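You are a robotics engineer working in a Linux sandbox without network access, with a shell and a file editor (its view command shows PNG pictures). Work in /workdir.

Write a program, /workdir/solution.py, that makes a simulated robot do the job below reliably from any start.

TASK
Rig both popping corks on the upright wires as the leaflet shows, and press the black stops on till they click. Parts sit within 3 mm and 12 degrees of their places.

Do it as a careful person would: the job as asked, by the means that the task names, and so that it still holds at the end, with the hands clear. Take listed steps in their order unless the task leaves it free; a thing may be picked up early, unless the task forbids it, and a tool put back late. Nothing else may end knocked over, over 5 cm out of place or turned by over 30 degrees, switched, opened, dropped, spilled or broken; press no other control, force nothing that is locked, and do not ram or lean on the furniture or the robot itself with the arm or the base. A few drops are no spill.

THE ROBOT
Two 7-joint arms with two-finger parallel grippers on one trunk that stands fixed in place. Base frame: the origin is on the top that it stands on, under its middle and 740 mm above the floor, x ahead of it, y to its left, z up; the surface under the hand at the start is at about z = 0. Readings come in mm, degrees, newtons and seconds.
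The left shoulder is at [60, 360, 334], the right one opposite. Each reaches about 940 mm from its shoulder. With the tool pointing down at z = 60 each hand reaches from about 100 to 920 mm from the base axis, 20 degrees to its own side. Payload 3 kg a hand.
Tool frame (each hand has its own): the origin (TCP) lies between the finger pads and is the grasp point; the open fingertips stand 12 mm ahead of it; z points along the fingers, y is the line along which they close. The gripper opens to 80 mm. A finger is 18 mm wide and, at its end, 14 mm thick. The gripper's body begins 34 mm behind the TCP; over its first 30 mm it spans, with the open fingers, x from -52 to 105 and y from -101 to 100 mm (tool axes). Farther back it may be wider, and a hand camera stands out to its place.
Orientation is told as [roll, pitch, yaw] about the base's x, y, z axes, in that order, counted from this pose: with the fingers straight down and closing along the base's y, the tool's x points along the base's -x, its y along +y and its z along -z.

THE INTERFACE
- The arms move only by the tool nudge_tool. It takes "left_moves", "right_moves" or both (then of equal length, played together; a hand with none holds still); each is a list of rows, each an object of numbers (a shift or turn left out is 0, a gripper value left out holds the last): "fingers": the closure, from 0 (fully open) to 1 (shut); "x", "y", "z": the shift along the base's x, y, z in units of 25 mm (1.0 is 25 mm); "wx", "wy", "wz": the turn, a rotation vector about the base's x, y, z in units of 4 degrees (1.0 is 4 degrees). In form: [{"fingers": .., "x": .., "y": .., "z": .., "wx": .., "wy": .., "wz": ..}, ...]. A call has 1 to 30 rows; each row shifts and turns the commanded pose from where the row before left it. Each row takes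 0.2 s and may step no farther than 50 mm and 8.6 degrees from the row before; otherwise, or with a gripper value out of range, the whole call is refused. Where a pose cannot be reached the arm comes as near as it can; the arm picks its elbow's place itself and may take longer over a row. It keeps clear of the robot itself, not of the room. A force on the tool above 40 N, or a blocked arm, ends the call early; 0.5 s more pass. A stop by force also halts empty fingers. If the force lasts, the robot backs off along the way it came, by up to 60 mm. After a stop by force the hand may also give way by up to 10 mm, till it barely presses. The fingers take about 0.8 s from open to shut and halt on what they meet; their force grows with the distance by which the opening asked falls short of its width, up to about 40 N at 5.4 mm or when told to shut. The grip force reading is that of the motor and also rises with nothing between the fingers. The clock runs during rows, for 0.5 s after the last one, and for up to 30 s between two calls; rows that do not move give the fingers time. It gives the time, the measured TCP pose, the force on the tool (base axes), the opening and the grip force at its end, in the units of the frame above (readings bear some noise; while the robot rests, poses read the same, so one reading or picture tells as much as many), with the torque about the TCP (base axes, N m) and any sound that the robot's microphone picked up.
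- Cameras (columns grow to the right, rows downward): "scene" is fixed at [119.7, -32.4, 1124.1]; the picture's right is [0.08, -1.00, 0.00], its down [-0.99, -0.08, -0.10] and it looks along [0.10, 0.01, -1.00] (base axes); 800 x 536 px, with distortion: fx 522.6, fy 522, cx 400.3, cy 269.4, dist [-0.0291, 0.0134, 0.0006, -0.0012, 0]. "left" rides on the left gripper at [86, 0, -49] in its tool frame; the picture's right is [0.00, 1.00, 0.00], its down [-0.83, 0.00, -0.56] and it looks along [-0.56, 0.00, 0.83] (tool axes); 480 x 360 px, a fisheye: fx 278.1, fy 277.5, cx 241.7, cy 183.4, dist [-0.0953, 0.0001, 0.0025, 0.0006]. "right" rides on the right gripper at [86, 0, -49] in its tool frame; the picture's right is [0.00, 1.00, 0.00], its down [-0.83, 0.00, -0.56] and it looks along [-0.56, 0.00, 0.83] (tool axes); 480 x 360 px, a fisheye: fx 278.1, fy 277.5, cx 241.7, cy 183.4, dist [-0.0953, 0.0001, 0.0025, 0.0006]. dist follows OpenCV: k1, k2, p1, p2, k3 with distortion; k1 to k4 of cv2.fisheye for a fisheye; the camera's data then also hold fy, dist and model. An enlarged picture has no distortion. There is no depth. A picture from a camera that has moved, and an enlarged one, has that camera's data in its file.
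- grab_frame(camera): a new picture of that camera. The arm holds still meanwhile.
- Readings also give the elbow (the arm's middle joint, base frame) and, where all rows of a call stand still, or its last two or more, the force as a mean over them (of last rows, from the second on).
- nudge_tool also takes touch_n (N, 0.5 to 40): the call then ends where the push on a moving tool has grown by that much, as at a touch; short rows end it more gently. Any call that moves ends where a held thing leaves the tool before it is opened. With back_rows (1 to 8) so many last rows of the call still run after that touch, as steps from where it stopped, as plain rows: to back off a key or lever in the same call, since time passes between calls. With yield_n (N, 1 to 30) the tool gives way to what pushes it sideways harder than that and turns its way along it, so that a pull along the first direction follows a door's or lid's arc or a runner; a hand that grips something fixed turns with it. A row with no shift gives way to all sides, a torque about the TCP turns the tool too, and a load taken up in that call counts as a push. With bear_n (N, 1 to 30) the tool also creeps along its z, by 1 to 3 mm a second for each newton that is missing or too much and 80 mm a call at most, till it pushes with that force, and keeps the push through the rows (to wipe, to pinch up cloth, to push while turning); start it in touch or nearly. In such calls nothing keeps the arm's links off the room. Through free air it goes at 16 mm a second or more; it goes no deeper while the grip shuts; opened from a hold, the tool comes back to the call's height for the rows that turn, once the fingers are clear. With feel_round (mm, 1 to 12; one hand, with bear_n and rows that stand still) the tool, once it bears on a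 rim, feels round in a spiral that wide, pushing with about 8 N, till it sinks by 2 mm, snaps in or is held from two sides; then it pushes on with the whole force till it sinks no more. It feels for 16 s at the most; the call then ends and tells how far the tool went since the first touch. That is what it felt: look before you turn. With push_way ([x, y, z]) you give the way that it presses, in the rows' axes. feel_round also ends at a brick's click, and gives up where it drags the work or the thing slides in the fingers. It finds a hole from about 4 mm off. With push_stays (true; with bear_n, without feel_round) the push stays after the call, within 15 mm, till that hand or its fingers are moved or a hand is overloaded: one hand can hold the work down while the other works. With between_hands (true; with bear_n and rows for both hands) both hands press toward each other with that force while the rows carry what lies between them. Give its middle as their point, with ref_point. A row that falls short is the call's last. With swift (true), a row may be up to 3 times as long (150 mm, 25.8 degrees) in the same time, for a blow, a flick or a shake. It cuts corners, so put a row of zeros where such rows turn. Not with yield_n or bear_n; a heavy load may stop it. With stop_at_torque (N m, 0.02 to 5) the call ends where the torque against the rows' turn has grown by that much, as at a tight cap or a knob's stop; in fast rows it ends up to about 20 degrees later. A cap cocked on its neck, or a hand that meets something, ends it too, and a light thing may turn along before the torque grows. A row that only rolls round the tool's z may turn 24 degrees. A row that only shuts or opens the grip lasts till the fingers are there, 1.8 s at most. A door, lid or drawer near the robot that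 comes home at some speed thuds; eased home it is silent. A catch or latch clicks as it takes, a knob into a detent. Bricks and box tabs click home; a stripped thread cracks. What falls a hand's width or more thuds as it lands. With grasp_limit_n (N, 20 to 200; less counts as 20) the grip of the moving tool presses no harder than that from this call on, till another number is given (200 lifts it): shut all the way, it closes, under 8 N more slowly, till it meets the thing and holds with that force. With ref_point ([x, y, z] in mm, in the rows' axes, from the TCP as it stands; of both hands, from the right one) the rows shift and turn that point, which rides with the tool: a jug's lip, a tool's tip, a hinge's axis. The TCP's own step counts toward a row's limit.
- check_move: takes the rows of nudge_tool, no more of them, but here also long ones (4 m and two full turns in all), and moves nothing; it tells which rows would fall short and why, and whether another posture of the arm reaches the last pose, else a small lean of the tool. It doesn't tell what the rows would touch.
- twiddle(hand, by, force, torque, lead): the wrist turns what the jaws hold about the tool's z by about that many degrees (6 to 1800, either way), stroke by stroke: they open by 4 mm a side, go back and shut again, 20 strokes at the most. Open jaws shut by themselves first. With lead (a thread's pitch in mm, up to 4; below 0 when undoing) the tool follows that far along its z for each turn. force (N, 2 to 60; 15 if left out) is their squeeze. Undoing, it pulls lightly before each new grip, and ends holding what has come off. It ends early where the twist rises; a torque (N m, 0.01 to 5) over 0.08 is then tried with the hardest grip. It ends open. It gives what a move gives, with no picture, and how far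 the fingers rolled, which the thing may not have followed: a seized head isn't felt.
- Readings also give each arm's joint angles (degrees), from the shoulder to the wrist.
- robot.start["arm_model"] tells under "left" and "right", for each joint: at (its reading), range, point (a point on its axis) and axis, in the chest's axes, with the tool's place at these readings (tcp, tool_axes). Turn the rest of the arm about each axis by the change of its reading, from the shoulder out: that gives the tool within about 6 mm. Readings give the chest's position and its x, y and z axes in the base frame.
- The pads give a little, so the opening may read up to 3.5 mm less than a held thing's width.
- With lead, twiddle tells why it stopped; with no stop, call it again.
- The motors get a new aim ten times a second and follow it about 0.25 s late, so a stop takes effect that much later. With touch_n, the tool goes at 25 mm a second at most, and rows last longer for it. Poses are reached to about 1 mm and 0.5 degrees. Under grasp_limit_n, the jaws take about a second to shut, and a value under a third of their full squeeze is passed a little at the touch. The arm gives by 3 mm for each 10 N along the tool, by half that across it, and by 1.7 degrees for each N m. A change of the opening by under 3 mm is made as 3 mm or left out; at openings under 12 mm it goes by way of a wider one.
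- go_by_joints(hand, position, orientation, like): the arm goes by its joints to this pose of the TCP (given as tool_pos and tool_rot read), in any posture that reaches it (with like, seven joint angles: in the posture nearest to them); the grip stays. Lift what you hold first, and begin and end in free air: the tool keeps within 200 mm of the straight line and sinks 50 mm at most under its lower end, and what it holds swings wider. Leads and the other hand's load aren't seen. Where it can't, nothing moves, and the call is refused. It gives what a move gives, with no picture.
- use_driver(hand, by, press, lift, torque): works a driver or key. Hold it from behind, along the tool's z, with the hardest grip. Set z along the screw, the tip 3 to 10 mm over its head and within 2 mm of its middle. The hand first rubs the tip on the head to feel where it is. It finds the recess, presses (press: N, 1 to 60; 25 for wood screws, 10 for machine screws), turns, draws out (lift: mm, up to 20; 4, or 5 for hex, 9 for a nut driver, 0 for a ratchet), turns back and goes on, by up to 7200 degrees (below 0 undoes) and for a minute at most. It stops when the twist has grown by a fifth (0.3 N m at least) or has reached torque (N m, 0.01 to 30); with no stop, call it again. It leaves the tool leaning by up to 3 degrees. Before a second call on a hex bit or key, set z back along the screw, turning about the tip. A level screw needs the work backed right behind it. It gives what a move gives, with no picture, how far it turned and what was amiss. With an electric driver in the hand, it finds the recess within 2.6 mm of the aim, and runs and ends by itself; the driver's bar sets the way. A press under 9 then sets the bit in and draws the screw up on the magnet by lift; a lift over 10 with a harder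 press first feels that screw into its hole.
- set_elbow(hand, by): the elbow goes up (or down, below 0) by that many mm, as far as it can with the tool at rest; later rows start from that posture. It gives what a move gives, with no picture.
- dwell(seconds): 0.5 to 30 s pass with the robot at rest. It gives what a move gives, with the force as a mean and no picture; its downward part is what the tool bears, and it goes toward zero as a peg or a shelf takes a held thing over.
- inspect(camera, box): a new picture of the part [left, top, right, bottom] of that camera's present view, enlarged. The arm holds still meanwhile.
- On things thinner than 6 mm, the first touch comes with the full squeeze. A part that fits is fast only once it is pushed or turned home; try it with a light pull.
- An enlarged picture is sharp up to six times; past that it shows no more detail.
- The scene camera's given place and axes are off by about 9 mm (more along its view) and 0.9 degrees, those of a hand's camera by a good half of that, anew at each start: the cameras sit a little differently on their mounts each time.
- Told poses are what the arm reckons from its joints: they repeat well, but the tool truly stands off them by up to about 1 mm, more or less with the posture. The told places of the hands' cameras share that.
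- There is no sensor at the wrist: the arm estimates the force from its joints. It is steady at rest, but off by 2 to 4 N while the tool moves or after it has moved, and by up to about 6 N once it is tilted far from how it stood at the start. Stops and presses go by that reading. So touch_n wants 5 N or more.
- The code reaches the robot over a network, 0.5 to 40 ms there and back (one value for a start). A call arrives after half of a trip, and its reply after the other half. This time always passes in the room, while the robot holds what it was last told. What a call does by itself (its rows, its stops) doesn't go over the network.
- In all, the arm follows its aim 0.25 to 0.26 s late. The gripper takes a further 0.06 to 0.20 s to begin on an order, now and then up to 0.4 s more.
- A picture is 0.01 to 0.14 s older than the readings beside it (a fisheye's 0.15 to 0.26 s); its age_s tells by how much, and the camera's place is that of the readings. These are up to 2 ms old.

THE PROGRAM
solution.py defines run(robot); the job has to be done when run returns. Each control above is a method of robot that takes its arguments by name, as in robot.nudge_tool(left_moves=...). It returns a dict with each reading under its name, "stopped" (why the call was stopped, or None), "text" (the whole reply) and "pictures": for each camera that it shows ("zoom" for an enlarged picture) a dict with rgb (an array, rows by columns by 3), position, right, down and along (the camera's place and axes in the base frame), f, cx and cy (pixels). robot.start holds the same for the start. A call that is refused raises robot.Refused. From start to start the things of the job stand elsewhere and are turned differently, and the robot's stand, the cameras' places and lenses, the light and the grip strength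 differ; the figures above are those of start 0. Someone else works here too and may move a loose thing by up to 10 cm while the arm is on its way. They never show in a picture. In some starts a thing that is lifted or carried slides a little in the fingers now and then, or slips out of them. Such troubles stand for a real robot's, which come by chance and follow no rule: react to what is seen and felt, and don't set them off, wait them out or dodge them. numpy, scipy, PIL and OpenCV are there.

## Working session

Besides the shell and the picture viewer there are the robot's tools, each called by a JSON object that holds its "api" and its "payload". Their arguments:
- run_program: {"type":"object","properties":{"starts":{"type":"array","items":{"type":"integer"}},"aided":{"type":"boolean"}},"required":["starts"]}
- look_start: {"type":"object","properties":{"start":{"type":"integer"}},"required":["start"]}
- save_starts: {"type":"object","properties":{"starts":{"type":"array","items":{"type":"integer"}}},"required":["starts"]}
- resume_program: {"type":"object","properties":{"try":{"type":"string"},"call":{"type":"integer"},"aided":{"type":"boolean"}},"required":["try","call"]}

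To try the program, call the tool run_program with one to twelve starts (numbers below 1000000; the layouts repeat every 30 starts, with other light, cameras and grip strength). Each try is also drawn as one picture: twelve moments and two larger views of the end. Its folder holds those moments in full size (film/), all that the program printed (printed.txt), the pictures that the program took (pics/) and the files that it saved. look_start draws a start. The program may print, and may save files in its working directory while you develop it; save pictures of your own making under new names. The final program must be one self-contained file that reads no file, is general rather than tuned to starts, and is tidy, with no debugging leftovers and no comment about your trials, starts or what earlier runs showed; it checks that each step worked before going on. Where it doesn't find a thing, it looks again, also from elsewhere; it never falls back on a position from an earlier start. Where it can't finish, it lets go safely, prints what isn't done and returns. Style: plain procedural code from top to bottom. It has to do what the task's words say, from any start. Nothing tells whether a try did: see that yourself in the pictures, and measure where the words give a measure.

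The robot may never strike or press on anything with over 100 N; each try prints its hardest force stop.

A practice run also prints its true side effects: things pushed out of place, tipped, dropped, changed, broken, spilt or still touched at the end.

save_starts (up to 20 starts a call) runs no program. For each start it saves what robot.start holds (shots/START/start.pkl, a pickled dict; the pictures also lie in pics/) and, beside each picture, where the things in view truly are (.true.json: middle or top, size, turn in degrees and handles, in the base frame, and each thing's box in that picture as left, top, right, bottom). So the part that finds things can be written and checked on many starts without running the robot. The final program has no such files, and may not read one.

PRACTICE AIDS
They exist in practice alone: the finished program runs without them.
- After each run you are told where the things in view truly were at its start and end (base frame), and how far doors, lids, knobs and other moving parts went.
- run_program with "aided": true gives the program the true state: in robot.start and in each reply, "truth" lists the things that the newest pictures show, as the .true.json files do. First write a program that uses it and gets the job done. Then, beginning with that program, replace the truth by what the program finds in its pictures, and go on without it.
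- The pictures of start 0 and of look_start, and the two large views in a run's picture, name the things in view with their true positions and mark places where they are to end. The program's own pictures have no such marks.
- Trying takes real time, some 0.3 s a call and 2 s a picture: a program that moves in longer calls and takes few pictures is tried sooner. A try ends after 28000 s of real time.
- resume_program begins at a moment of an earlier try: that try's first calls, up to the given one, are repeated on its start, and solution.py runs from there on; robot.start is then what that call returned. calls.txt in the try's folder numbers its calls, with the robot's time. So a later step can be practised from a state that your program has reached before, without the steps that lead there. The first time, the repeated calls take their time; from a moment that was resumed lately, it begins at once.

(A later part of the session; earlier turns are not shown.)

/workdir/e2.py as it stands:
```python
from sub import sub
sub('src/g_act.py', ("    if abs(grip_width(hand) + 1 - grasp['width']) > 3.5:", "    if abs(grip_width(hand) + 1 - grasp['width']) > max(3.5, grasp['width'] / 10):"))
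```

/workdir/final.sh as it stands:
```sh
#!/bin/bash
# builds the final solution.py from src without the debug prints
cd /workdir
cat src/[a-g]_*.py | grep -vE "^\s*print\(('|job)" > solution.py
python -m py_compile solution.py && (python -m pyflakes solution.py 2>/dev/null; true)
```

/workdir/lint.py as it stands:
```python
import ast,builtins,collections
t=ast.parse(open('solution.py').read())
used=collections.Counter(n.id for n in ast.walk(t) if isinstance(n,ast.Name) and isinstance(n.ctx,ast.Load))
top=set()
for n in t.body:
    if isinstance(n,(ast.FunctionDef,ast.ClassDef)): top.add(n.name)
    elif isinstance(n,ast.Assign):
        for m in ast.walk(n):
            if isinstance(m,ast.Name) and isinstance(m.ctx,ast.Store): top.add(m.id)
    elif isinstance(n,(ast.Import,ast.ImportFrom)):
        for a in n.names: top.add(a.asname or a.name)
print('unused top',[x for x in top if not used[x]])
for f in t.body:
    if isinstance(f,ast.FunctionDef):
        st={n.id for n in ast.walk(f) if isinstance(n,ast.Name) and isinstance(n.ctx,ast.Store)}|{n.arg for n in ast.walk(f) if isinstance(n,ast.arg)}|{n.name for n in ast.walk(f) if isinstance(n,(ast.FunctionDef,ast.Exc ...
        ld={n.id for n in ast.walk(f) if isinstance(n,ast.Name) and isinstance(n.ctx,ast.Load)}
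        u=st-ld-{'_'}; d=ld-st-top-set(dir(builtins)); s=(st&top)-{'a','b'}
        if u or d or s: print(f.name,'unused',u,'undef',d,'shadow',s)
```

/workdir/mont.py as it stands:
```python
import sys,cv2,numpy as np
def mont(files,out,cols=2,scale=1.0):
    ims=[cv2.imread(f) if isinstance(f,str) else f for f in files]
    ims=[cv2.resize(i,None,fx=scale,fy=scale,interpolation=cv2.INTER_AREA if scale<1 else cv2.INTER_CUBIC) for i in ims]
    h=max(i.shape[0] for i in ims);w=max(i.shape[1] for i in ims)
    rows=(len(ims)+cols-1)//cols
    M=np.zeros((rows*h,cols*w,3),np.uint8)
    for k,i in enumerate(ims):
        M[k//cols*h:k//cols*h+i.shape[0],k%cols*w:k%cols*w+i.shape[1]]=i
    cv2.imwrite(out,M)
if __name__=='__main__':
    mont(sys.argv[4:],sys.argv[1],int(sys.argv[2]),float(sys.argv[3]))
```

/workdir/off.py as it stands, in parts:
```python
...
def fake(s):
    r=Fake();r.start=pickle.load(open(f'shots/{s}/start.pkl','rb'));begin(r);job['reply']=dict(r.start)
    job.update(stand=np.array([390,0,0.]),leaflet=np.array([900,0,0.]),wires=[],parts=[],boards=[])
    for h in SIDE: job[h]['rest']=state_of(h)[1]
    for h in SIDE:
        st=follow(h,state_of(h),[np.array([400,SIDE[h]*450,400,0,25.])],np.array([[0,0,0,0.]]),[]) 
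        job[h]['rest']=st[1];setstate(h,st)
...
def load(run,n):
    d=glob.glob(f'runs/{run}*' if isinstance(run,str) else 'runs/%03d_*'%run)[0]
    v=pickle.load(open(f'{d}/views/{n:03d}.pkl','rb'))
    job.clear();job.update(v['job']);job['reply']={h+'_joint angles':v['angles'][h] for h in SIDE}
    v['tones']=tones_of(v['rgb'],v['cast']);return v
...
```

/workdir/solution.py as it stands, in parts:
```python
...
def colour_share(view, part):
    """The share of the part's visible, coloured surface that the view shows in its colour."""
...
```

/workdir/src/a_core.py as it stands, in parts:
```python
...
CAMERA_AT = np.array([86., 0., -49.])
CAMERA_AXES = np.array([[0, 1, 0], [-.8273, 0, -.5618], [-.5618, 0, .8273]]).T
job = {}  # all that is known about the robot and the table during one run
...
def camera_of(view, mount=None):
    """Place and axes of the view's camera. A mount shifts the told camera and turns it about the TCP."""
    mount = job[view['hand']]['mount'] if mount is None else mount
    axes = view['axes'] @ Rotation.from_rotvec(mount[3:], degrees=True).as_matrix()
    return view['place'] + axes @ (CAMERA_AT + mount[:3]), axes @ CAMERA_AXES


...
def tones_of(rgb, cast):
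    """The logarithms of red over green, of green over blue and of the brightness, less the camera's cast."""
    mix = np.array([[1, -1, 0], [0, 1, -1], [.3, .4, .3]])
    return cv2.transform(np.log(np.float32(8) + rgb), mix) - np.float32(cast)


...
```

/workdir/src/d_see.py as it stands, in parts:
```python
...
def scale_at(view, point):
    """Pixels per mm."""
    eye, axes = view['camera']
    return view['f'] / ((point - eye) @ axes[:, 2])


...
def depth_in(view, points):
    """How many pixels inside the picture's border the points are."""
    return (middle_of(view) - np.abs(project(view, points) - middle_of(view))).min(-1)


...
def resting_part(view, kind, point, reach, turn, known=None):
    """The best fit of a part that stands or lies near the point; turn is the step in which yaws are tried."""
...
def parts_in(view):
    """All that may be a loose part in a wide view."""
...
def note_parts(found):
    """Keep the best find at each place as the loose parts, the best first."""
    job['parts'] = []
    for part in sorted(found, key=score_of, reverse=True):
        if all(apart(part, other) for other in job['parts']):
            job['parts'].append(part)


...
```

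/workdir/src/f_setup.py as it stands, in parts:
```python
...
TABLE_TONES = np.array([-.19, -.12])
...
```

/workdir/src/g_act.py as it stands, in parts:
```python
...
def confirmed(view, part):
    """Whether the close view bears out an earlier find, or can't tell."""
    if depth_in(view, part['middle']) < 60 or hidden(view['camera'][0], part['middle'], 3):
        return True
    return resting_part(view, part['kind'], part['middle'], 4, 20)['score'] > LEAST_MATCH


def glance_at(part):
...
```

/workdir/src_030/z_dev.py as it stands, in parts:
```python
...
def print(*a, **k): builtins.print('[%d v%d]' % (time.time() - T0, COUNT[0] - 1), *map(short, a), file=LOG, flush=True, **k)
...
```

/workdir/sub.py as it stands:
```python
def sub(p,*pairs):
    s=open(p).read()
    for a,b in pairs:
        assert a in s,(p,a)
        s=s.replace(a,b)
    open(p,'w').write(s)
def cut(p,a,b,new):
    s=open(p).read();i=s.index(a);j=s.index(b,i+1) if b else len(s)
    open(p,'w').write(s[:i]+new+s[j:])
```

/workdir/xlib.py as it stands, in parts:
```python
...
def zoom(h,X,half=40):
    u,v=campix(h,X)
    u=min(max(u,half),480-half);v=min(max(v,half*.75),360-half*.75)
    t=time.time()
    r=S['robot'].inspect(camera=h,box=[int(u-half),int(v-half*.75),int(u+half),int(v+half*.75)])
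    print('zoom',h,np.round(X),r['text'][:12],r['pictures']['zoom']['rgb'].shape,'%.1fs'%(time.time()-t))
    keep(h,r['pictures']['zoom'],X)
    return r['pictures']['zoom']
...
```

{"api": "run_program", "payload": {"starts": [255,248,249,253,268,311,324,416,527,632,743,856]}}

```text
start 255: the program ran to its end; ended at 1050 s after 751 calls; force stops 0; side effects: none; picture: runs/036_start255/film.png
truly, at the start (base frame, mm): egg weight middle [436.0, 149.0, 11.0], turned 71.0 degrees; brass bead middle [127.0, -193.0, 7.0], turned 101.0 degrees; orange popping cork middle [480.0, -8.0, 17.0], turned -153.0 degrees; red bead middle [270.0, 66.0, 7.0], turned -51.0 degrees; egg weight middle [519.0, 233.0, 11.0], turned 66.0 degrees; brass bead middle [176.0, 28.0, 7.0], turned 8.0 degrees; green popping cork middle [297.0, 156.0, 33.0], turned 150.0 degrees; blue bead middle [359.0, 425.0, 7.0], turned -82.0 degrees; line stop middle [387.0, -186.0, 17.0], turned 76.0 degrees; line stop middle [290.0, -295.0, 7.0], turned 135.0 degrees; cork leaflet middle [662.0, 4.0, 133.0], turned -96.0 degrees; cork peg board middle [380.0, 275.0, 9.0], turned -90.0 degrees; bead peg board middle [381.0, -157.0, 9.0], turned -100.0 degrees
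truly, at the end (base frame, mm): egg weight middle [390.0, -11.0, 61.0], turned 38.0 degrees; brass bead middle [390.0, -11.0, 79.0], turned 106.0 degrees; orange popping cork middle [391.0, 90.0, 118.0], turned -150.0 degrees; red bead middle [390.0, 91.0, 158.0], turned -41.0 degrees; egg weight middle [390.0, 90.0, 61.0], turned 62.0 degrees; brass bead middle [390.0, 89.0, 79.0], turned 9.0 degrees; green popping cork middle [389.0, -10.0, 118.0], turned 70.0 degrees; blue bead middle [391.0, -10.0, 158.0], turned -82.0 degrees; line stop middle [390.0, 90.0, 193.0], turned 28.0 degrees; line stop middle [390.0, -10.0, 193.0], turned -15.0 degrees; cork peg board middle [380.0, 275.0, 9.0], turned -90.0 degrees
The orange cork: it has to be taken anew to reach the wire.
The orange cork: it slipped out of the fingers.
The orange cork: it didn't come between the fingers.
The orange cork: it didn't come between the fingers.
The orange cork: it didn't come between the fingers.
The orange cork: it has to be taken anew to reach the wire.
The orange cork: it slipped out of the fingers.
The wire by the orange dot is rigged.
The wire by the green dot is rigged.

start 248: the program ran to its end; ended at 824 s after 560 calls; force stops 0; side effects: none; picture: runs/036_start248/film.png
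truly, at the start (base frame, mm): egg weight middle [150.0, 141.0, 11.0], turned -34.0 degrees; brass bead middle [236.0, -189.0, 7.0], turned -13.0 degrees; orange popping cork middle [337.0, -82.0, 33.0], turned -9.0 degrees; red bead middle [199.0, -6.0, 7.0], turned -170.0 degrees; egg weight middle [517.0, 67.0, 11.0], turned -160.0 degrees; brass bead middle [281.0, 13.0, 7.0], turned -92.0 degrees; green popping cork middle [441.0, 76.0, 20.0], turned 22.0 degrees; blue bead middle [431.0, 297.0, 7.0], turned 113.0 degrees; line stop middle [458.0, -100.0, 7.0], turned 61.0 degrees; line stop middle [394.0, -408.0, 17.0], turned -76.0 degrees; cork leaflet middle [653.0, -123.0, 133.0], turned -87.0 degrees; cork peg board middle [380.0, 175.0, 9.0], turned -90.0 degrees
truly, at the end (base frame, mm): egg weight middle [390.0, -10.0, 61.0], turned -64.0 degrees; brass bead middle [390.0, -111.0, 79.0], turned -10.0 degrees; orange popping cork middle [390.0, -11.0, 118.0], turned -78.0 degrees; red bead middle [390.0, -10.0, 158.0], turned -180.0 degrees; egg weight middle [390.0, -110.0, 61.0], turned -128.0 degrees; brass bead middle [390.0, -10.0, 79.0], turned -82.0 degrees; green popping cork middle [390.0, -110.0, 118.0], turned -177.0 degrees; blue bead middle [390.0, -110.0, 158.0], turned 117.0 degrees; line stop middle [390.0, -10.0, 193.0], turned 79.0 degrees; line stop middle [390.0, -110.0, 193.0], turned -60.0 degrees; bead peg board middle [395.0, -315.0, 9.0], turned -127.0 degrees
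The green cork: it has to be taken anew to reach the wire.
The black stop: it has to be taken anew to reach the wire.
The black stop: as the arm stands now, it would touch something.
The wire by the orange dot is rigged.
The wire by the green dot is rigged.

start 249: the program ran to its end; ended at 694 s after 515 calls; force stops 0; side effects: none; picture: runs/036_start249/film.png
truly, at the start (base frame, mm): egg weight middle [172.0, 20.0, 11.0], turned 19.0 degrees; brass bead middle [304.0, -31.0, 7.0], turned 77.0 degrees; orange popping cork middle [295.0, -217.0, 43.0], turned 134.0 degrees; red bead middle [503.0, 32.0, 7.0], turned -110.0 degrees; egg weight middle [467.0, 162.0, 11.0], turned -94.0 degrees; brass bead middle [223.0, 62.0, 7.0], turned -134.0 degrees; green popping cork middle [189.0, 192.0, 18.0], turned -125.0 degrees; blue bead middle [306.0, 125.0, 7.0], turned -24.0 degrees; line stop middle [395.0, -152.0, 17.0], turned -32.0 degrees; line stop middle [478.0, 88.0, 7.0], turned -15.0 degrees; cork leaflet middle [655.0, -34.0, 133.0], turned -92.0 degrees; bead peg board middle [381.0, -205.0, 9.0], turned -102.0 degrees
truly, at the end (base frame, mm): egg weight middle [390.0, -11.0, 61.0], turned 23.0 degrees; brass bead middle [390.0, -11.0, 79.0], turned 75.0 degrees; orange popping cork middle [391.0, 89.0, 118.0], turned 130.0 degrees; red bead middle [390.0, 90.0, 158.0], turned -67.0 degrees; egg weight middle [391.0, 90.0, 61.0], turned -81.0 degrees; brass bead middle [390.0, 90.0, 79.0], turned 153.0 degrees; green popping cork middle [391.0, -10.0, 118.0], turned -83.0 degrees; blue bead middle [390.0, -10.0, 158.0], turned -131.0 degrees; line stop middle [390.0, -10.0, 193.0], turned -82.0 degrees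; line stop middle [390.0, 90.0, 193.0], turned 110.0 degrees; cork peg board middle [343.0, 314.0, 9.0], turned -97.0 degrees
The wire by the orange dot is rigged.
The wire by the green dot is rigged.

start 253: the program ran to its end; ended at 698 s after 504 calls; force stops 0; side effects: none; picture: runs/036_start253/film.png
truly, at the start (base frame, mm): egg weight middle [448.0, 289.0, 7.0], turned 117.0 degrees; brass bead middle [228.0, 22.0, 7.0], turned -77.0 degrees; orange popping cork middle [242.0, -43.0, 33.0], turned -77.0 degrees; red bead middle [235.0, -320.0, 7.0], turned -90.0 degrees; egg weight middle [292.0, 276.0, 21.0], turned 72.0 degrees; brass bead middle [267.0, 14.0, 7.0], turned -171.0 degrees; green popping cork middle [350.0, 184.0, 33.0], turned 102.0 degrees; blue bead middle [454.0, 39.0, 7.0], turned 27.0 degrees; line stop middle [424.0, -79.0, 7.0], turned 59.0 degrees; line stop middle [457.0, -26.0, 7.0], turned -68.0 degrees; cork leaflet middle [638.0, -42.0, 133.0], turned -90.0 degrees; bead peg board middle [380.0, -195.0, 9.0], turned -90.0 degrees; cork peg board middle [317.0, 274.0, 9.0], turned -63.0 degrees
truly, at the end (base frame, mm): egg weight middle [390.0, 90.0, 61.0], turned -173.0 degrees; brass bead middle [390.0, 90.0, 79.0], turned -128.0 degrees; orange popping cork middle [391.0, 91.0, 118.0], turned -78.0 degrees; red bead middle [390.0, 91.0, 158.0], turned -94.0 degrees; egg weight middle [390.0, -10.0, 61.0], turned 77.0 degrees; brass bead middle [390.0, -10.0, 79.0], turned 163.0 degrees; green popping cork middle [389.0, -10.0, 118.0], turned 53.0 degrees; blue bead middle [390.0, -9.0, 158.0], turned 15.0 degrees; line stop middle [390.0, -10.0, 193.0], turned -105.0 degrees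; line stop middle [390.0, 90.0, 193.0], turned 16.0 degrees; cork peg board middle [317.0, 274.0, 9.0], turned -63.0 degrees
The wire by the orange dot is rigged.
The wire by the green dot is rigged.

start 268: the program ran to its end; ended at 839 s after 621 calls; force stops 0; side effects: none; picture: runs/036_start268/film.png
truly, at the start (base frame, mm): egg weight middle [472.0, 355.0, 11.0], turned 47.0 degrees; brass bead middle [196.0, -266.0, 7.0], turned 88.0 degrees; orange popping cork middle [338.0, -19.0, 33.0], turned 154.0 degrees; red bead middle [468.0, 43.0, 7.0], turned -130.0 degrees; egg weight middle [328.0, 56.0, 11.0], turned -139.0 degrees; brass bead middle [491.0, -58.0, 7.0], turned 49.0 degrees; green popping cork middle [522.0, 272.0, 18.0], turned 91.0 degrees; blue bead middle [347.0, 247.0, 17.0], turned -117.0 degrees; line stop middle [494.0, -110.0, 7.0], turned -19.0 degrees; line stop middle [444.0, -398.0, 7.0], turned 177.0 degrees; cork leaflet middle [660.0, 80.0, 133.0], turned -93.0 degrees; cork peg board middle [380.0, 225.0, 9.0], turned -90.0 degrees
truly, at the end (base frame, mm): egg weight middle [390.0, 40.0, 61.0], turned 65.0 degrees; brass bead middle [390.0, -60.0, 79.0], turned 85.0 degrees; orange popping cork middle [391.0, 40.0, 118.0], turned -2.0 degrees; red bead middle [391.0, 40.0, 158.0], turned -148.0 degrees; egg weight middle [390.0, -59.0, 61.0], turned -36.0 degrees; brass bead middle [390.0, 40.0, 79.0], turned 44.0 degrees; green popping cork middle [391.0, -60.0, 118.0], turned -162.0 degrees; blue bead middle [390.0, -60.0, 158.0], turned -128.0 degrees; line stop middle [390.0, 40.0, 193.0], turned -15.0 degrees; line stop middle [390.0, -60.0, 193.0], turned -45.0 degrees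; bead peg board middle [380.0, -245.0, 9.0], turned -90.0 degrees
The egg weight: it is no longer in its place.
The blue bead: it slipped out of the fingers.
The wire by the orange dot is rigged.
The wire by the green dot is rigged.

start 311: the program ran to its end; ended at 952 s after 724 calls; force stops 0; side effects: none; picture: runs/036_start311/film.png
truly, at the start (base frame, mm): egg weight middle [381.0, 214.0, 21.0], turned -115.0 degrees; brass bead middle [274.0, -114.0, 7.0], turned -129.0 degrees; orange popping cork middle [392.0, -214.0, 43.0], turned 96.0 degrees; red bead middle [267.0, -155.0, 17.0], turned -113.0 degrees; egg weight middle [220.0, -24.0, 11.0], turned -115.0 degrees; brass bead middle [272.0, 195.0, 17.0], turned -144.0 degrees; green popping cork middle [316.0, 424.0, 33.0], turned 101.0 degrees; blue bead middle [383.0, 270.0, 17.0], turned -97.0 degrees; line stop middle [493.0, -89.0, 7.0], turned -142.0 degrees; line stop middle [403.0, 55.0, 7.0], turned 93.0 degrees; cork leaflet middle [635.0, 19.0, 133.0], turned -91.0 degrees
truly, at the end (base frame, mm): egg weight middle [340.0, 90.0, 61.0], turned -111.0 degrees; brass bead middle [340.0, -10.0, 79.0], turned -127.0 degrees; orange popping cork middle [341.0, 90.0, 118.0], turned -129.0 degrees; red bead middle [340.0, 90.0, 158.0], turned 173.0 degrees; egg weight middle [340.0, -10.0, 61.0], turned -131.0 degrees; brass bead middle [340.0, 89.0, 79.0], turned -128.0 degrees; green popping cork middle [340.0, -10.0, 118.0], turned 105.0 degrees; blue bead middle [340.0, -11.0, 158.0], turned -83.0 degrees; line stop middle [340.0, -10.0, 193.0], turned 26.0 degrees; line stop middle [340.0, 90.0, 193.0], turned 72.0 degrees
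The brass bead: it is no longer in its place.
The orange cork: the arm was stopped on its way (stopped in row 5 (right hand): the held thing left the tool; the commanded pose is now the measured one).
The orange cork: it slipped out of the fingers.
The red bead: it slipped out of the fingers.
The black stop: it has to be taken anew to reach the wire.
The wire by the orange dot is rigged.
The wire by the green dot is rigged.

start 324: the program ran to its end; ended at 812 s after 617 calls; force stops 0; side effects: none; picture: runs/036_start324/film.png
truly, at the start (base frame, mm): egg weight middle [453.0, 7.0, 11.0], turned 157.0 degrees; brass bead middle [274.0, 137.0, 7.0], turned -97.0 degrees; orange popping cork middle [521.0, -241.0, 33.0], turned 177.0 degrees; red bead middle [270.0, 178.0, 7.0], turned 1.0 degrees; egg weight middle [538.0, 341.0, 11.0], turned 18.0 degrees; brass bead middle [285.0, 76.0, 7.0], turned 131.0 degrees; green popping cork middle [412.0, 471.0, 33.0], turned -18.0 degrees; blue bead middle [518.0, 200.0, 7.0], turned -115.0 degrees; line stop middle [310.0, 33.0, 7.0], turned -106.0 degrees; line stop middle [258.0, -32.0, 6.0], turned -61.0 degrees; cork leaflet middle [671.0, 121.0, 133.0], turned -91.0 degrees; cork peg board middle [380.0, 325.0, 9.0], turned -90.0 degrees; bead peg board middle [305.0, -148.0, 9.0], turned -98.0 degrees
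truly, at the end (base frame, mm): egg weight middle [390.0, 41.0, 61.0], turned 150.0 degrees; brass bead middle [389.0, 140.0, 79.0], turned -88.0 degrees; orange popping cork middle [390.0, 139.0, 118.0], turned 174.0 degrees; red bead middle [390.0, 141.0, 158.0], turned 7.0 degrees; egg weight middle [390.0, 140.0, 61.0], turned -85.0 degrees; brass bead middle [390.0, 41.0, 79.0], turned 142.0 degrees; green popping cork middle [390.0, 39.0, 118.0], turned 51.0 degrees; blue bead middle [390.0, 41.0, 158.0], turned -112.0 degrees; line stop middle [390.0, 140.0, 193.0], turned -14.0 degrees; line stop middle [390.0, 40.0, 193.0], turned 162.0 degrees; cork peg board middle [380.0, 325.0, 9.0], turned -90.0 degrees
The green cork: it slipped out of the fingers.
The red bead: it is no longer in its place.
The wire by the orange dot is rigged.
The wire by the green dot is rigged.

start 416: the program ran to its end; ended at 811 s after 578 calls; force stops 0; side effects: none; picture: runs/036_start416/film.png
truly, at the start (base frame, mm): egg weight middle [278.0, 18.0, 11.0], turned -175.0 degrees; brass bead middle [208.0, -37.0, 7.0], turned 88.0 degrees; orange popping cork middle [594.0, -221.0, 33.0], turned -78.0 degrees; red bead middle [281.0, -142.0, 7.0], turned -144.0 degrees; egg weight middle [430.0, 83.0, 21.0], turned -48.0 degrees; brass bead middle [506.0, -152.0, 7.0], turned 53.0 degrees; green popping cork middle [474.0, 303.0, 33.0], turned 26.0 degrees; blue bead middle [332.0, -10.0, 7.0], turned 81.0 degrees; line stop middle [128.0, -106.0, 7.0], turned 113.0 degrees; line stop middle [468.0, -36.0, 7.0], turned -133.0 degrees; cork leaflet middle [677.0, 69.0, 133.0], turned -85.0 degrees; cork peg board middle [415.0, 152.0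, 9.0], turned -102.0 degrees
truly, at the end (base frame, mm): egg weight middle [390.0, -110.0, 61.0], turned 159.0 degrees; brass bead middle [390.0, -10.0, 79.0], turned 82.0 degrees; orange popping cork middle [390.0, -9.0, 118.0], turned -83.0 degrees; red bead middle [390.0, -11.0, 158.0], turned -140.0 degrees; egg weight middle [390.0, -10.0, 61.0], turned -37.0 degrees; brass bead middle [391.0, -110.0, 79.0], turned 65.0 degrees; green popping cork middle [391.0, -110.0, 118.0], turned 28.0 degrees; blue bead middle [389.0, -110.0, 158.0], turned 71.0 degrees; line stop middle [390.0, -10.0, 193.0], turned 105.0 degrees; line stop middle [390.0, -110.0, 193.0], turned 167.0 degrees; bead peg board middle [380.0, -295.0, 9.0], turned -90.0 degrees
The black stop: it has to be taken anew to reach the wire.
The black stop: it slipped out of the fingers.
The black stop: it has to be taken anew to reach the wire.
The wire by the orange dot is rigged.
The wire by the green dot is rigged.

start 527: the program ran to its end; ended at 688 s after 507 calls; force stops 0; side effects: none; picture: runs/036_start527/film.png
truly, at the start (base frame, mm): egg weight middle [188.0, 80.0, 11.0], turned 142.0 degrees; brass bead middle [150.0, -267.0, 7.0], turned -27.0 degrees; orange popping cork middle [328.0, -162.0, 43.0], turned 170.0 degrees; red bead middle [368.0, -26.0, 7.0], turned 126.0 degrees; egg weight middle [229.0, 333.0, 21.0], turned -32.0 degrees; brass bead middle [183.0, 401.0, 7.0], turned -119.0 degrees; green popping cork middle [374.0, 322.0, 43.0], turned 142.0 degrees; blue bead middle [141.0, 220.0, 7.0], turned 128.0 degrees; line stop middle [128.0, -131.0, 7.0], turned -75.0 degrees; line stop middle [141.0, 61.0, 7.0], turned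 26.0 degrees; cork leaflet middle [539.0, 54.0, 133.0], turned -80.0 degrees; cork peg board middle [280.0, 275.0, 9.0], turned -90.0 degrees
truly, at the end (base frame, mm): egg weight middle [290.0, -10.0, 61.0], turned 152.0 degrees; brass bead middle [289.0, -10.0, 79.0], turned -56.0 degrees; orange popping cork middle [290.0, 90.0, 118.0], turned 165.0 degrees; red bead middle [290.0, 90.0, 158.0], turned 119.0 degrees; egg weight middle [290.0, 91.0, 61.0], turned -26.0 degrees; green popping cork middle [290.0, -9.0, 118.0], turned 173.0 degrees; blue bead middle [290.0, -10.0, 158.0], turned 138.0 degrees; line stop middle [290.0, -10.0, 193.0], turned -44.0 degrees; line stop middle [290.0, 90.0, 193.0], turned -14.0 degrees; cork peg board middle [280.0, 275.0, 9.0], turned -90.0 degrees
The wire by the orange dot is rigged.
The wire by the green dot is rigged.

start 632: the program ran to its end; ended at 716 s after 527 calls; force stops 0; side effects: none; picture: runs/036_start632/film.png
truly, at the start (base frame, mm): egg weight middle [456.0, -82.0, 11.0], turned -60.0 degrees; brass bead middle [449.0, -175.0, 7.0], turned 8.0 degrees; orange popping cork middle [236.0, -201.0, 43.0], turned -34.0 degrees; red bead middle [498.0, -41.0, 7.0], turned -103.0 degrees; egg weight middle [383.0, 180.0, 21.0], turned 109.0 degrees; brass bead middle [305.0, -62.0, 7.0], turned -69.0 degrees; green popping cork middle [350.0, 341.0, 33.0], turned -111.0 degrees; blue bead middle [434.0, 173.0, 17.0], turned -82.0 degrees; line stop middle [291.0, -400.0, 7.0], turned 13.0 degrees; line stop middle [452.0, -418.0, 7.0], turned -114.0 degrees; cork peg board middle [473.0, 159.0, 9.0], turned -91.0 degrees; cork leaflet middle [657.0, -193.0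, 133.0], turned -80.0 degrees
truly, at the end (base frame, mm): egg weight middle [390.0, -110.0, 61.0], turned -52.0 degrees; brass bead middle [390.0, -111.0, 79.0], turned -9.0 degrees; orange popping cork middle [390.0, -10.0, 118.0], turned -41.0 degrees; red bead middle [390.0, -10.0, 158.0], turned 92.0 degrees; egg weight middle [390.0, -9.0, 61.0], turned 113.0 degrees; brass bead middle [390.0, -10.0, 79.0], turned -66.0 degrees; green popping cork middle [391.0, -110.0, 118.0], turned -106.0 degrees; blue bead middle [390.0, -110.0, 158.0], turned -81.0 degrees; line stop middle [390.0, -10.0, 193.0], turned 42.0 degrees; line stop middle [390.0, -110.0, 193.0], turned -45.0 degrees; bead peg board middle [320.0, -271.0, 9.0], turned -91.0 degrees
The black stop: it has to be taken anew to reach the wire.
The wire by the orange dot is rigged.
The wire by the green dot is rigged.

start 743: the program ran to its end; ended at 693 s after 511 calls; force stops 0; side effects: none; picture: runs/036_start743/film.png
truly, at the start (base frame, mm): egg weight middle [284.0, -132.0, 11.0], turned -17.0 degrees; brass bead middle [268.0, -82.0, 7.0], turned 43.0 degrees; orange popping cork middle [244.0, -185.0, 33.0], turned 145.0 degrees; red bead middle [141.0, -184.0, 7.0], turned 116.0 degrees; egg weight middle [510.0, -48.0, 11.0], turned 134.0 degrees; brass bead middle [194.0, -46.0, 7.0], turned -34.0 degrees; green popping cork middle [222.0, 83.0, 43.0], turned -69.0 degrees; blue bead middle [294.0, 52.0, 17.0], turned 129.0 degrees; line stop middle [322.0, -460.0, 7.0], turned -52.0 degrees; line stop middle [327.0, -319.0, 17.0], turned 76.0 degrees; cork leaflet middle [643.0, -142.0, 133.0], turned -92.0 degrees; bead peg board middle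 [371.0, -308.0, 9.0], turned -86.0 degrees
truly, at the end (base frame, mm): egg weight middle [389.0, -110.0, 61.0], turned -99.0 degrees; brass bead middle [390.0, -111.0, 79.0], turned 42.0 degrees; orange popping cork middle [391.0, -10.0, 118.0], turned 140.0 degrees; red bead middle [390.0, -10.0, 158.0], turned 113.0 degrees; egg weight middle [390.0, -10.0, 61.0], turned 155.0 degrees; brass bead middle [391.0, -10.0, 79.0], turned -57.0 degrees; green popping cork middle [390.0, -110.0, 118.0], turned -62.0 degrees; blue bead middle [390.0, -110.0, 158.0], turned 138.0 degrees; line stop middle [390.0, -10.0, 193.0], turned 15.0 degrees; line stop middle [390.0, -110.0, 193.0], turned -90.0 degrees; bead peg board middle [371.0, -308.0, 9.0], turned -86.0 degrees
The black stop: as the arm stands now, it would touch something.
The wire by the orange dot is rigged.
The wire by the green dot is rigged.

start 856: the program ran to its end; ended at 661 s after 492 calls; force stops 0; side effects: none; picture: runs/036_start856/film.png
truly, at the start (base frame, mm): egg weight middle [470.0, -53.0, 11.0], turned -145.0 degrees; brass bead middle [406.0, -311.0, 7.0], turned 95.0 degrees; orange popping cork middle [491.0, -150.0, 33.0], turned 155.0 degrees; red bead middle [306.0, 57.0, 7.0], turned 109.0 degrees; egg weight middle [303.0, 116.0, 11.0], turned 81.0 degrees; brass bead middle [237.0, 91.0, 7.0], turned -134.0 degrees; green popping cork middle [470.0, 103.0, 33.0], turned 95.0 degrees; blue bead middle [260.0, 47.0, 7.0], turned -49.0 degrees; line stop middle [279.0, 158.0, 7.0], turned 61.0 degrees; line stop middle [359.0, -270.0, 7.0], turned 106.0 degrees; cork peg board middle [380.0, 275.0, 9.0], turned -90.0 degrees; cork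 leaflet middle [654.0, 109.0, 133.0], turned -87.0 degrees
truly, at the end (base frame, mm): egg weight middle [391.0, -10.0, 61.0], turned -156.0 degrees; brass bead middle [391.0, -10.0, 79.0], turned 82.0 degrees; orange popping cork middle [389.0, 90.0, 118.0], turned 148.0 degrees; red bead middle [390.0, 90.0, 158.0], turned 111.0 degrees; egg weight middle [391.0, 90.0, 61.0], turned -174.0 degrees; brass bead middle [391.0, 90.0, 79.0], turned -126.0 degrees; green popping cork middle [389.0, -10.0, 118.0], turned 99.0 degrees; blue bead middle [390.0, -10.0, 158.0], turned -51.0 degrees; line stop middle [390.0, 90.0, 193.0], turned -153.0 degrees; line stop middle [390.0, -10.0, 193.0], turned -25.0 degrees; cork peg board middle [380.0, 275.0, 9.0], turned -90.0 degrees
The wire by the orange dot is rigged.
The wire by the green dot is rigged.
```

```bash
cd /workdir && OMP_NUM_THREADS=1 python - <<'EOF'
import glob,cv2,numpy as np,os
tiles=[]
for s in [255,248,249,253,268,311,324,416,527,632,743,856]:
    im=cv2.imread(sorted(glob.glob(f'runs/036_start{s}/pics/*zoom.png'))[-1])
    im=cv2.resize(im,(360,360),interpolation=cv2.INTER_AREA); cv2.putText(im,str(s),(3,20),0,.7,(0,0,255),2); tiles.append(im)
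cv2.imwrite('v/ends.png',np.vstack([np.hstack(tiles[i:i+4]) for i in range(0,12,4)]))
fs=sorted(glob.glob('runs/036_start255/pics/*zoom.png')); print(len(fs))
t=[]
for f in fs[70:102]:
    im=cv2.resize(cv2.imread(f),(200,200),interpolation=cv2.INTER_AREA); cv2.putText(im,os.path.basename(f)[:3],(3,15),0,.5,(0,0,255),2); t.append(im)
cv2.imwrite('v/x.png',np.vstack([np.hstack(t[i:i+8]) for i in range(0,32,8)]))
EOF
```

```text
172
```

View /workdir/v/ends.png

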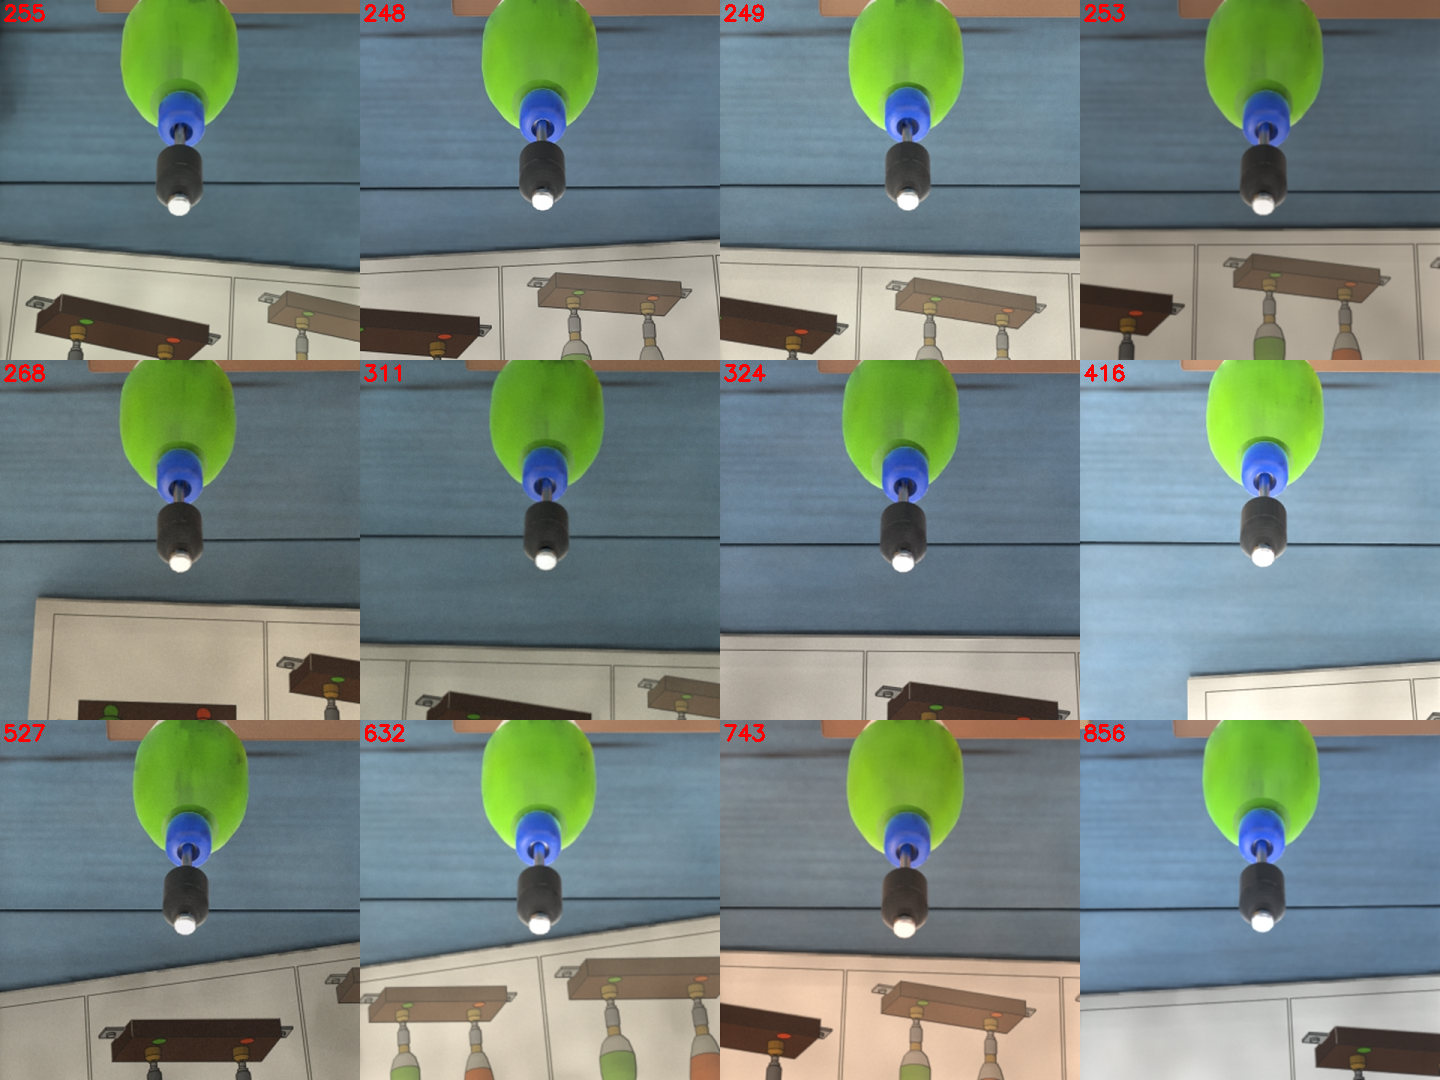

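View /workdir/v/x.png

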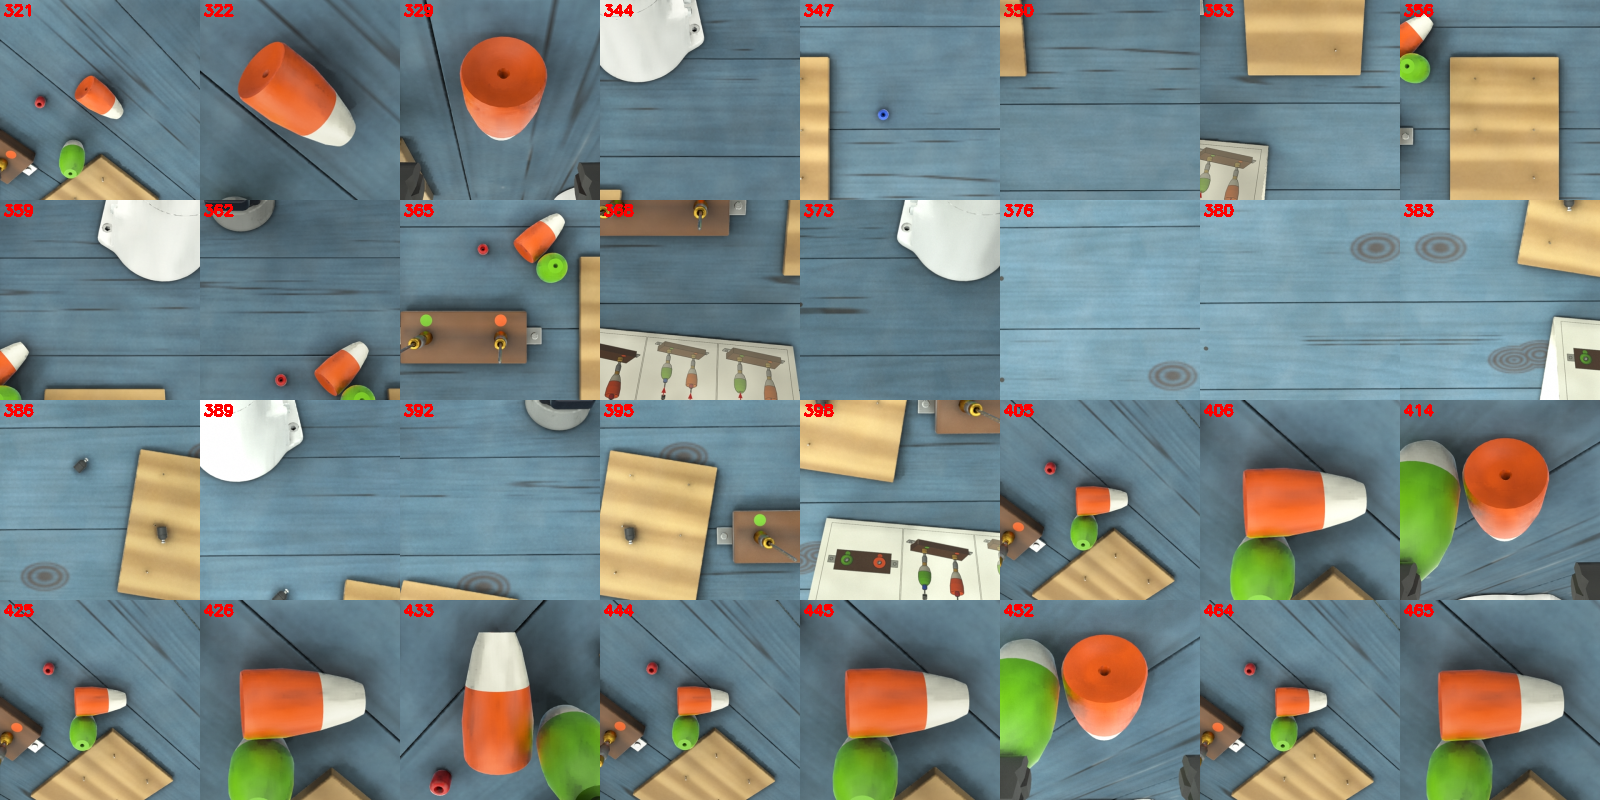

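View /workdir/runs/036_start527/film.png

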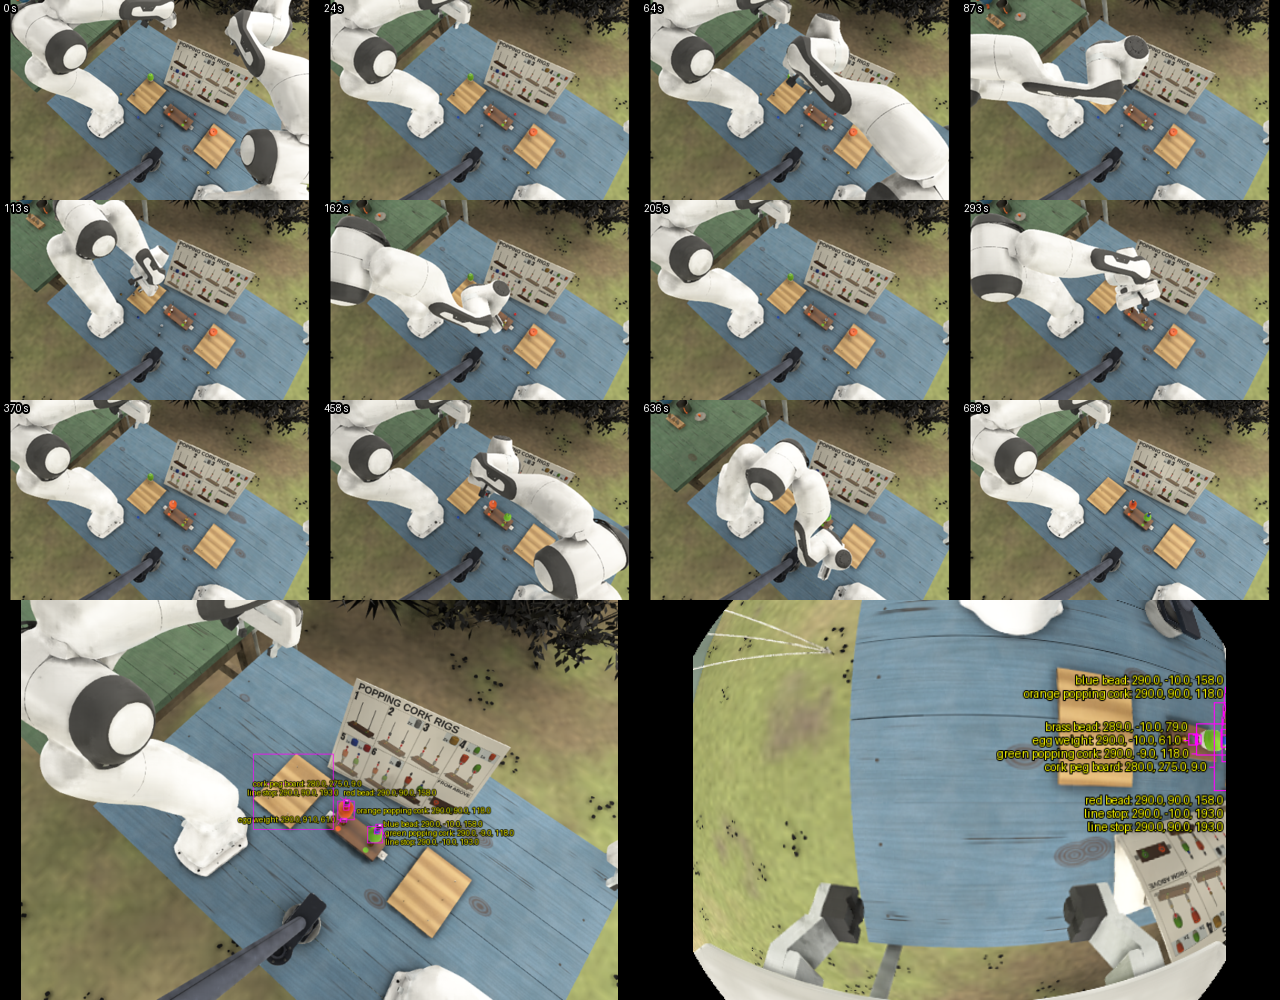

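```bash
cd /workdir && cat runs/036_start255/pics/405_zoom.json | head -c 600; echo; cat > t42.py <<'EOF'
from off import *
import json
fake(15)
job['stand']=np.array([390,40,0.]);job['leaflet']=np.array([600,4,-6.])
def view_of(n):
    p=json.load(open(f'runs/036_start255/pics/{n}_zoom.json'));p=p.get('camera',p) if isinstance(p.get('camera'),dict) else p
    rgb=cv2.imread(f'runs/036_start255/pics/{n}_zoom.png')[...,::-1]
    axes=np.column_stack([p['right'],p['down'],p['along']])@CAMERA_AXES.T
    v={'hand':'left','axes':axes,'place':np.array(p['position'])-axes@CAMERA_AT,'tones':tones_of(rgb,np.zeros(3)),'f':p['f'],'centre':np.array([p['cx'],p['cy']]),'width':80}
    v['camera']=camera_of(v);return v
for a,b in ((405,406),(425,426),(444,445),(464,465)):
    wide,close=view_of(a),view_of(b)
    t=wide['tones'][::4,::4,:2].reshape(-1,2);cast=np.r_[np.median(t[t.sum(1)<np.median(t.sum(1))],axis=0)-TABLE_TONES,0]
    wide['tones']-=cast;close['tones']-=cast
    note_parts(parts_in(wide))
    for p in job['parts']:
        print(a,p['kind'],p['middle'],round(p['score'],2),'depth',round(depth_in(close,p['middle'])),'close',round(resting_part(close,p['kind'],p['middle'],4,20)['score'],2),confirmed(close,p), round(scale_at(close,p['middle']),1))
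EOF
OMP_NUM_THREADS=1 PYTHONPATH=. python t42.py
```

```text
{"position": [104.1, -4.6, 380.5], "right": [-0.7087, 0.7055, 0.0034], "down": [0.6111, 0.6114, 0.5026], "along": [0.3525, 0.3583, -0.8645], "f": 711.1, "cx": 246.3, "cy": 230.0, "age_s": 0.185}Traceback (most recent call last):
  File "/workdir/t42.py", line 1, in <module>
    from off import *
  File "/workdir/off.py", line 2, in <module>
    from mont import mont
  File "/workdir/mont.py", line 1, in <module>
    import sys,cv2,numpy as np
ModuleNotFoundError: No module named 'cv2'
```

```bash
cd /workdir && OMP_NUM_THREADS=1 python t42.py
```

```text
405 green cork [305.79 161.42  33.  ] 1.3 depth 66 close 0.49 False 3.9
405 red bead [276.55  67.61   7.  ] 1.22 depth -43 close 0.0 True 4.1
405 orange cork [258.11 148.48  19.36] 0.99 depth 233 close 0.9 True 4.0
405 brass bead [396.1   91.89  28.71] 0.9 depth -281 close 0.0 True 3.8
425 green cork [305.15 161.96  32.99] 1.26 depth 60 close 0.45 False 4.0
425 red bead [276.38  67.71   7.  ] 1.22 depth -54 close 0.0 True 4.2
425 orange cork [257.91 148.48  19.45] 0.99 depth 235 close 0.91 True 4.1
425 brass bead [395.65  91.38  28.7 ] 0.89 depth -296 close 0.0 True 3.9
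444 green cork [305.24 161.94  33.  ] 1.29 depth 65 close 0.47 False 3.9
444 red bead [276.43  67.61   7.  ] 1.23 depth -38 close 0.0 True 4.1
444 orange cork [258.11 148.44  19.34] 0.99 depth 229 close 0.9 True 4.0
444 brass bead [395.98  91.31  28.71] 0.92 depth -279 close 0.0 True 3.8
464 green cork [305.33 162.23  33.  ] 1.28 depth 57 close 0.47 True 4.0
464 red bead [276.66  67.66   7.  ] 1.23 depth -57 close 0.0 True 4.2
464 orange cork [258.49 148.52  19.03] 1.0 depth 232 close 0.9 True 4.1
464 brass bead [395.5   91.15  28.7 ] 0.89 depth -300 close 0.0 True 3.9
```

```bash
cd /workdir && cat > e3.py <<'EOF'
from sub import sub
sub('src/g_act.py', ('''    """Whether the close view bears out an earlier find, or can't tell."""
''','''    """Whether the close view bears out an earlier find, or can't tell. Of a cork it shows only a piece."""
'''),("""        return True
    return resting_part(view, part['kind'], part['middle'], 4, 20)""","""        return True
    if 'cork' in part['kind']:
        return colour_share(view, part) > .15
    return resting_part(view, part['kind'], part['middle'], 4, 20)"""))
EOF
python e3.py && ./final.sh && diff solution.py solution_036.py.bak; cat >> t42.py <<'EOF'
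    g=[p for p in job['parts'] if p['kind']=='green cork'][0]
    print('  share',round(colour_share(close,g),2),'ghost',[ (round(depth_in(close,g['middle']+d)),confirmed(close,dict(g,middle=g['middle']+d))) for d in ([-75,-50,0],[-40,-60,0])])
EOF
OMP_NUM_THREADS=1 python t42.py | grep -E "green|share"; python lint.py | head -1; awk 'length>120' solution.py | wc -l; cp solution.py solution_037.py.bak
```

```text
1241c1241
<     """Whether the close view bears out an earlier find, or can't tell. Of a cork it shows only a piece."""
---
>     """Whether the close view bears out an earlier find, or can't tell."""
1244,1245d1243
<     if 'cork' in part['kind']:
<         return colour_share(view, part) > .15
405 green cork [305.79 161.42  33.  ] 1.3 depth 66 close 0.49 True 3.9
  share 0.53 ghost [(102, np.False_), (81, np.False_)]
425 green cork [305.15 161.96  32.99] 1.26 depth 60 close 0.45 True 4.0
  share 0.39 ghost [(103, np.False_), (76, np.False_)]
444 green cork [305.24 161.94  33.  ] 1.29 depth 65 close 0.47 True 3.9
  share 0.5 ghost [(103, np.False_), (89, np.False_)]
464 green cork [305.33 162.23  33.  ] 1.28 depth 57 close 0.47 True 4.0
  share 0.38 ghost [(107, np.False_), (73, np.False_)]
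unused top ['run']
0
```

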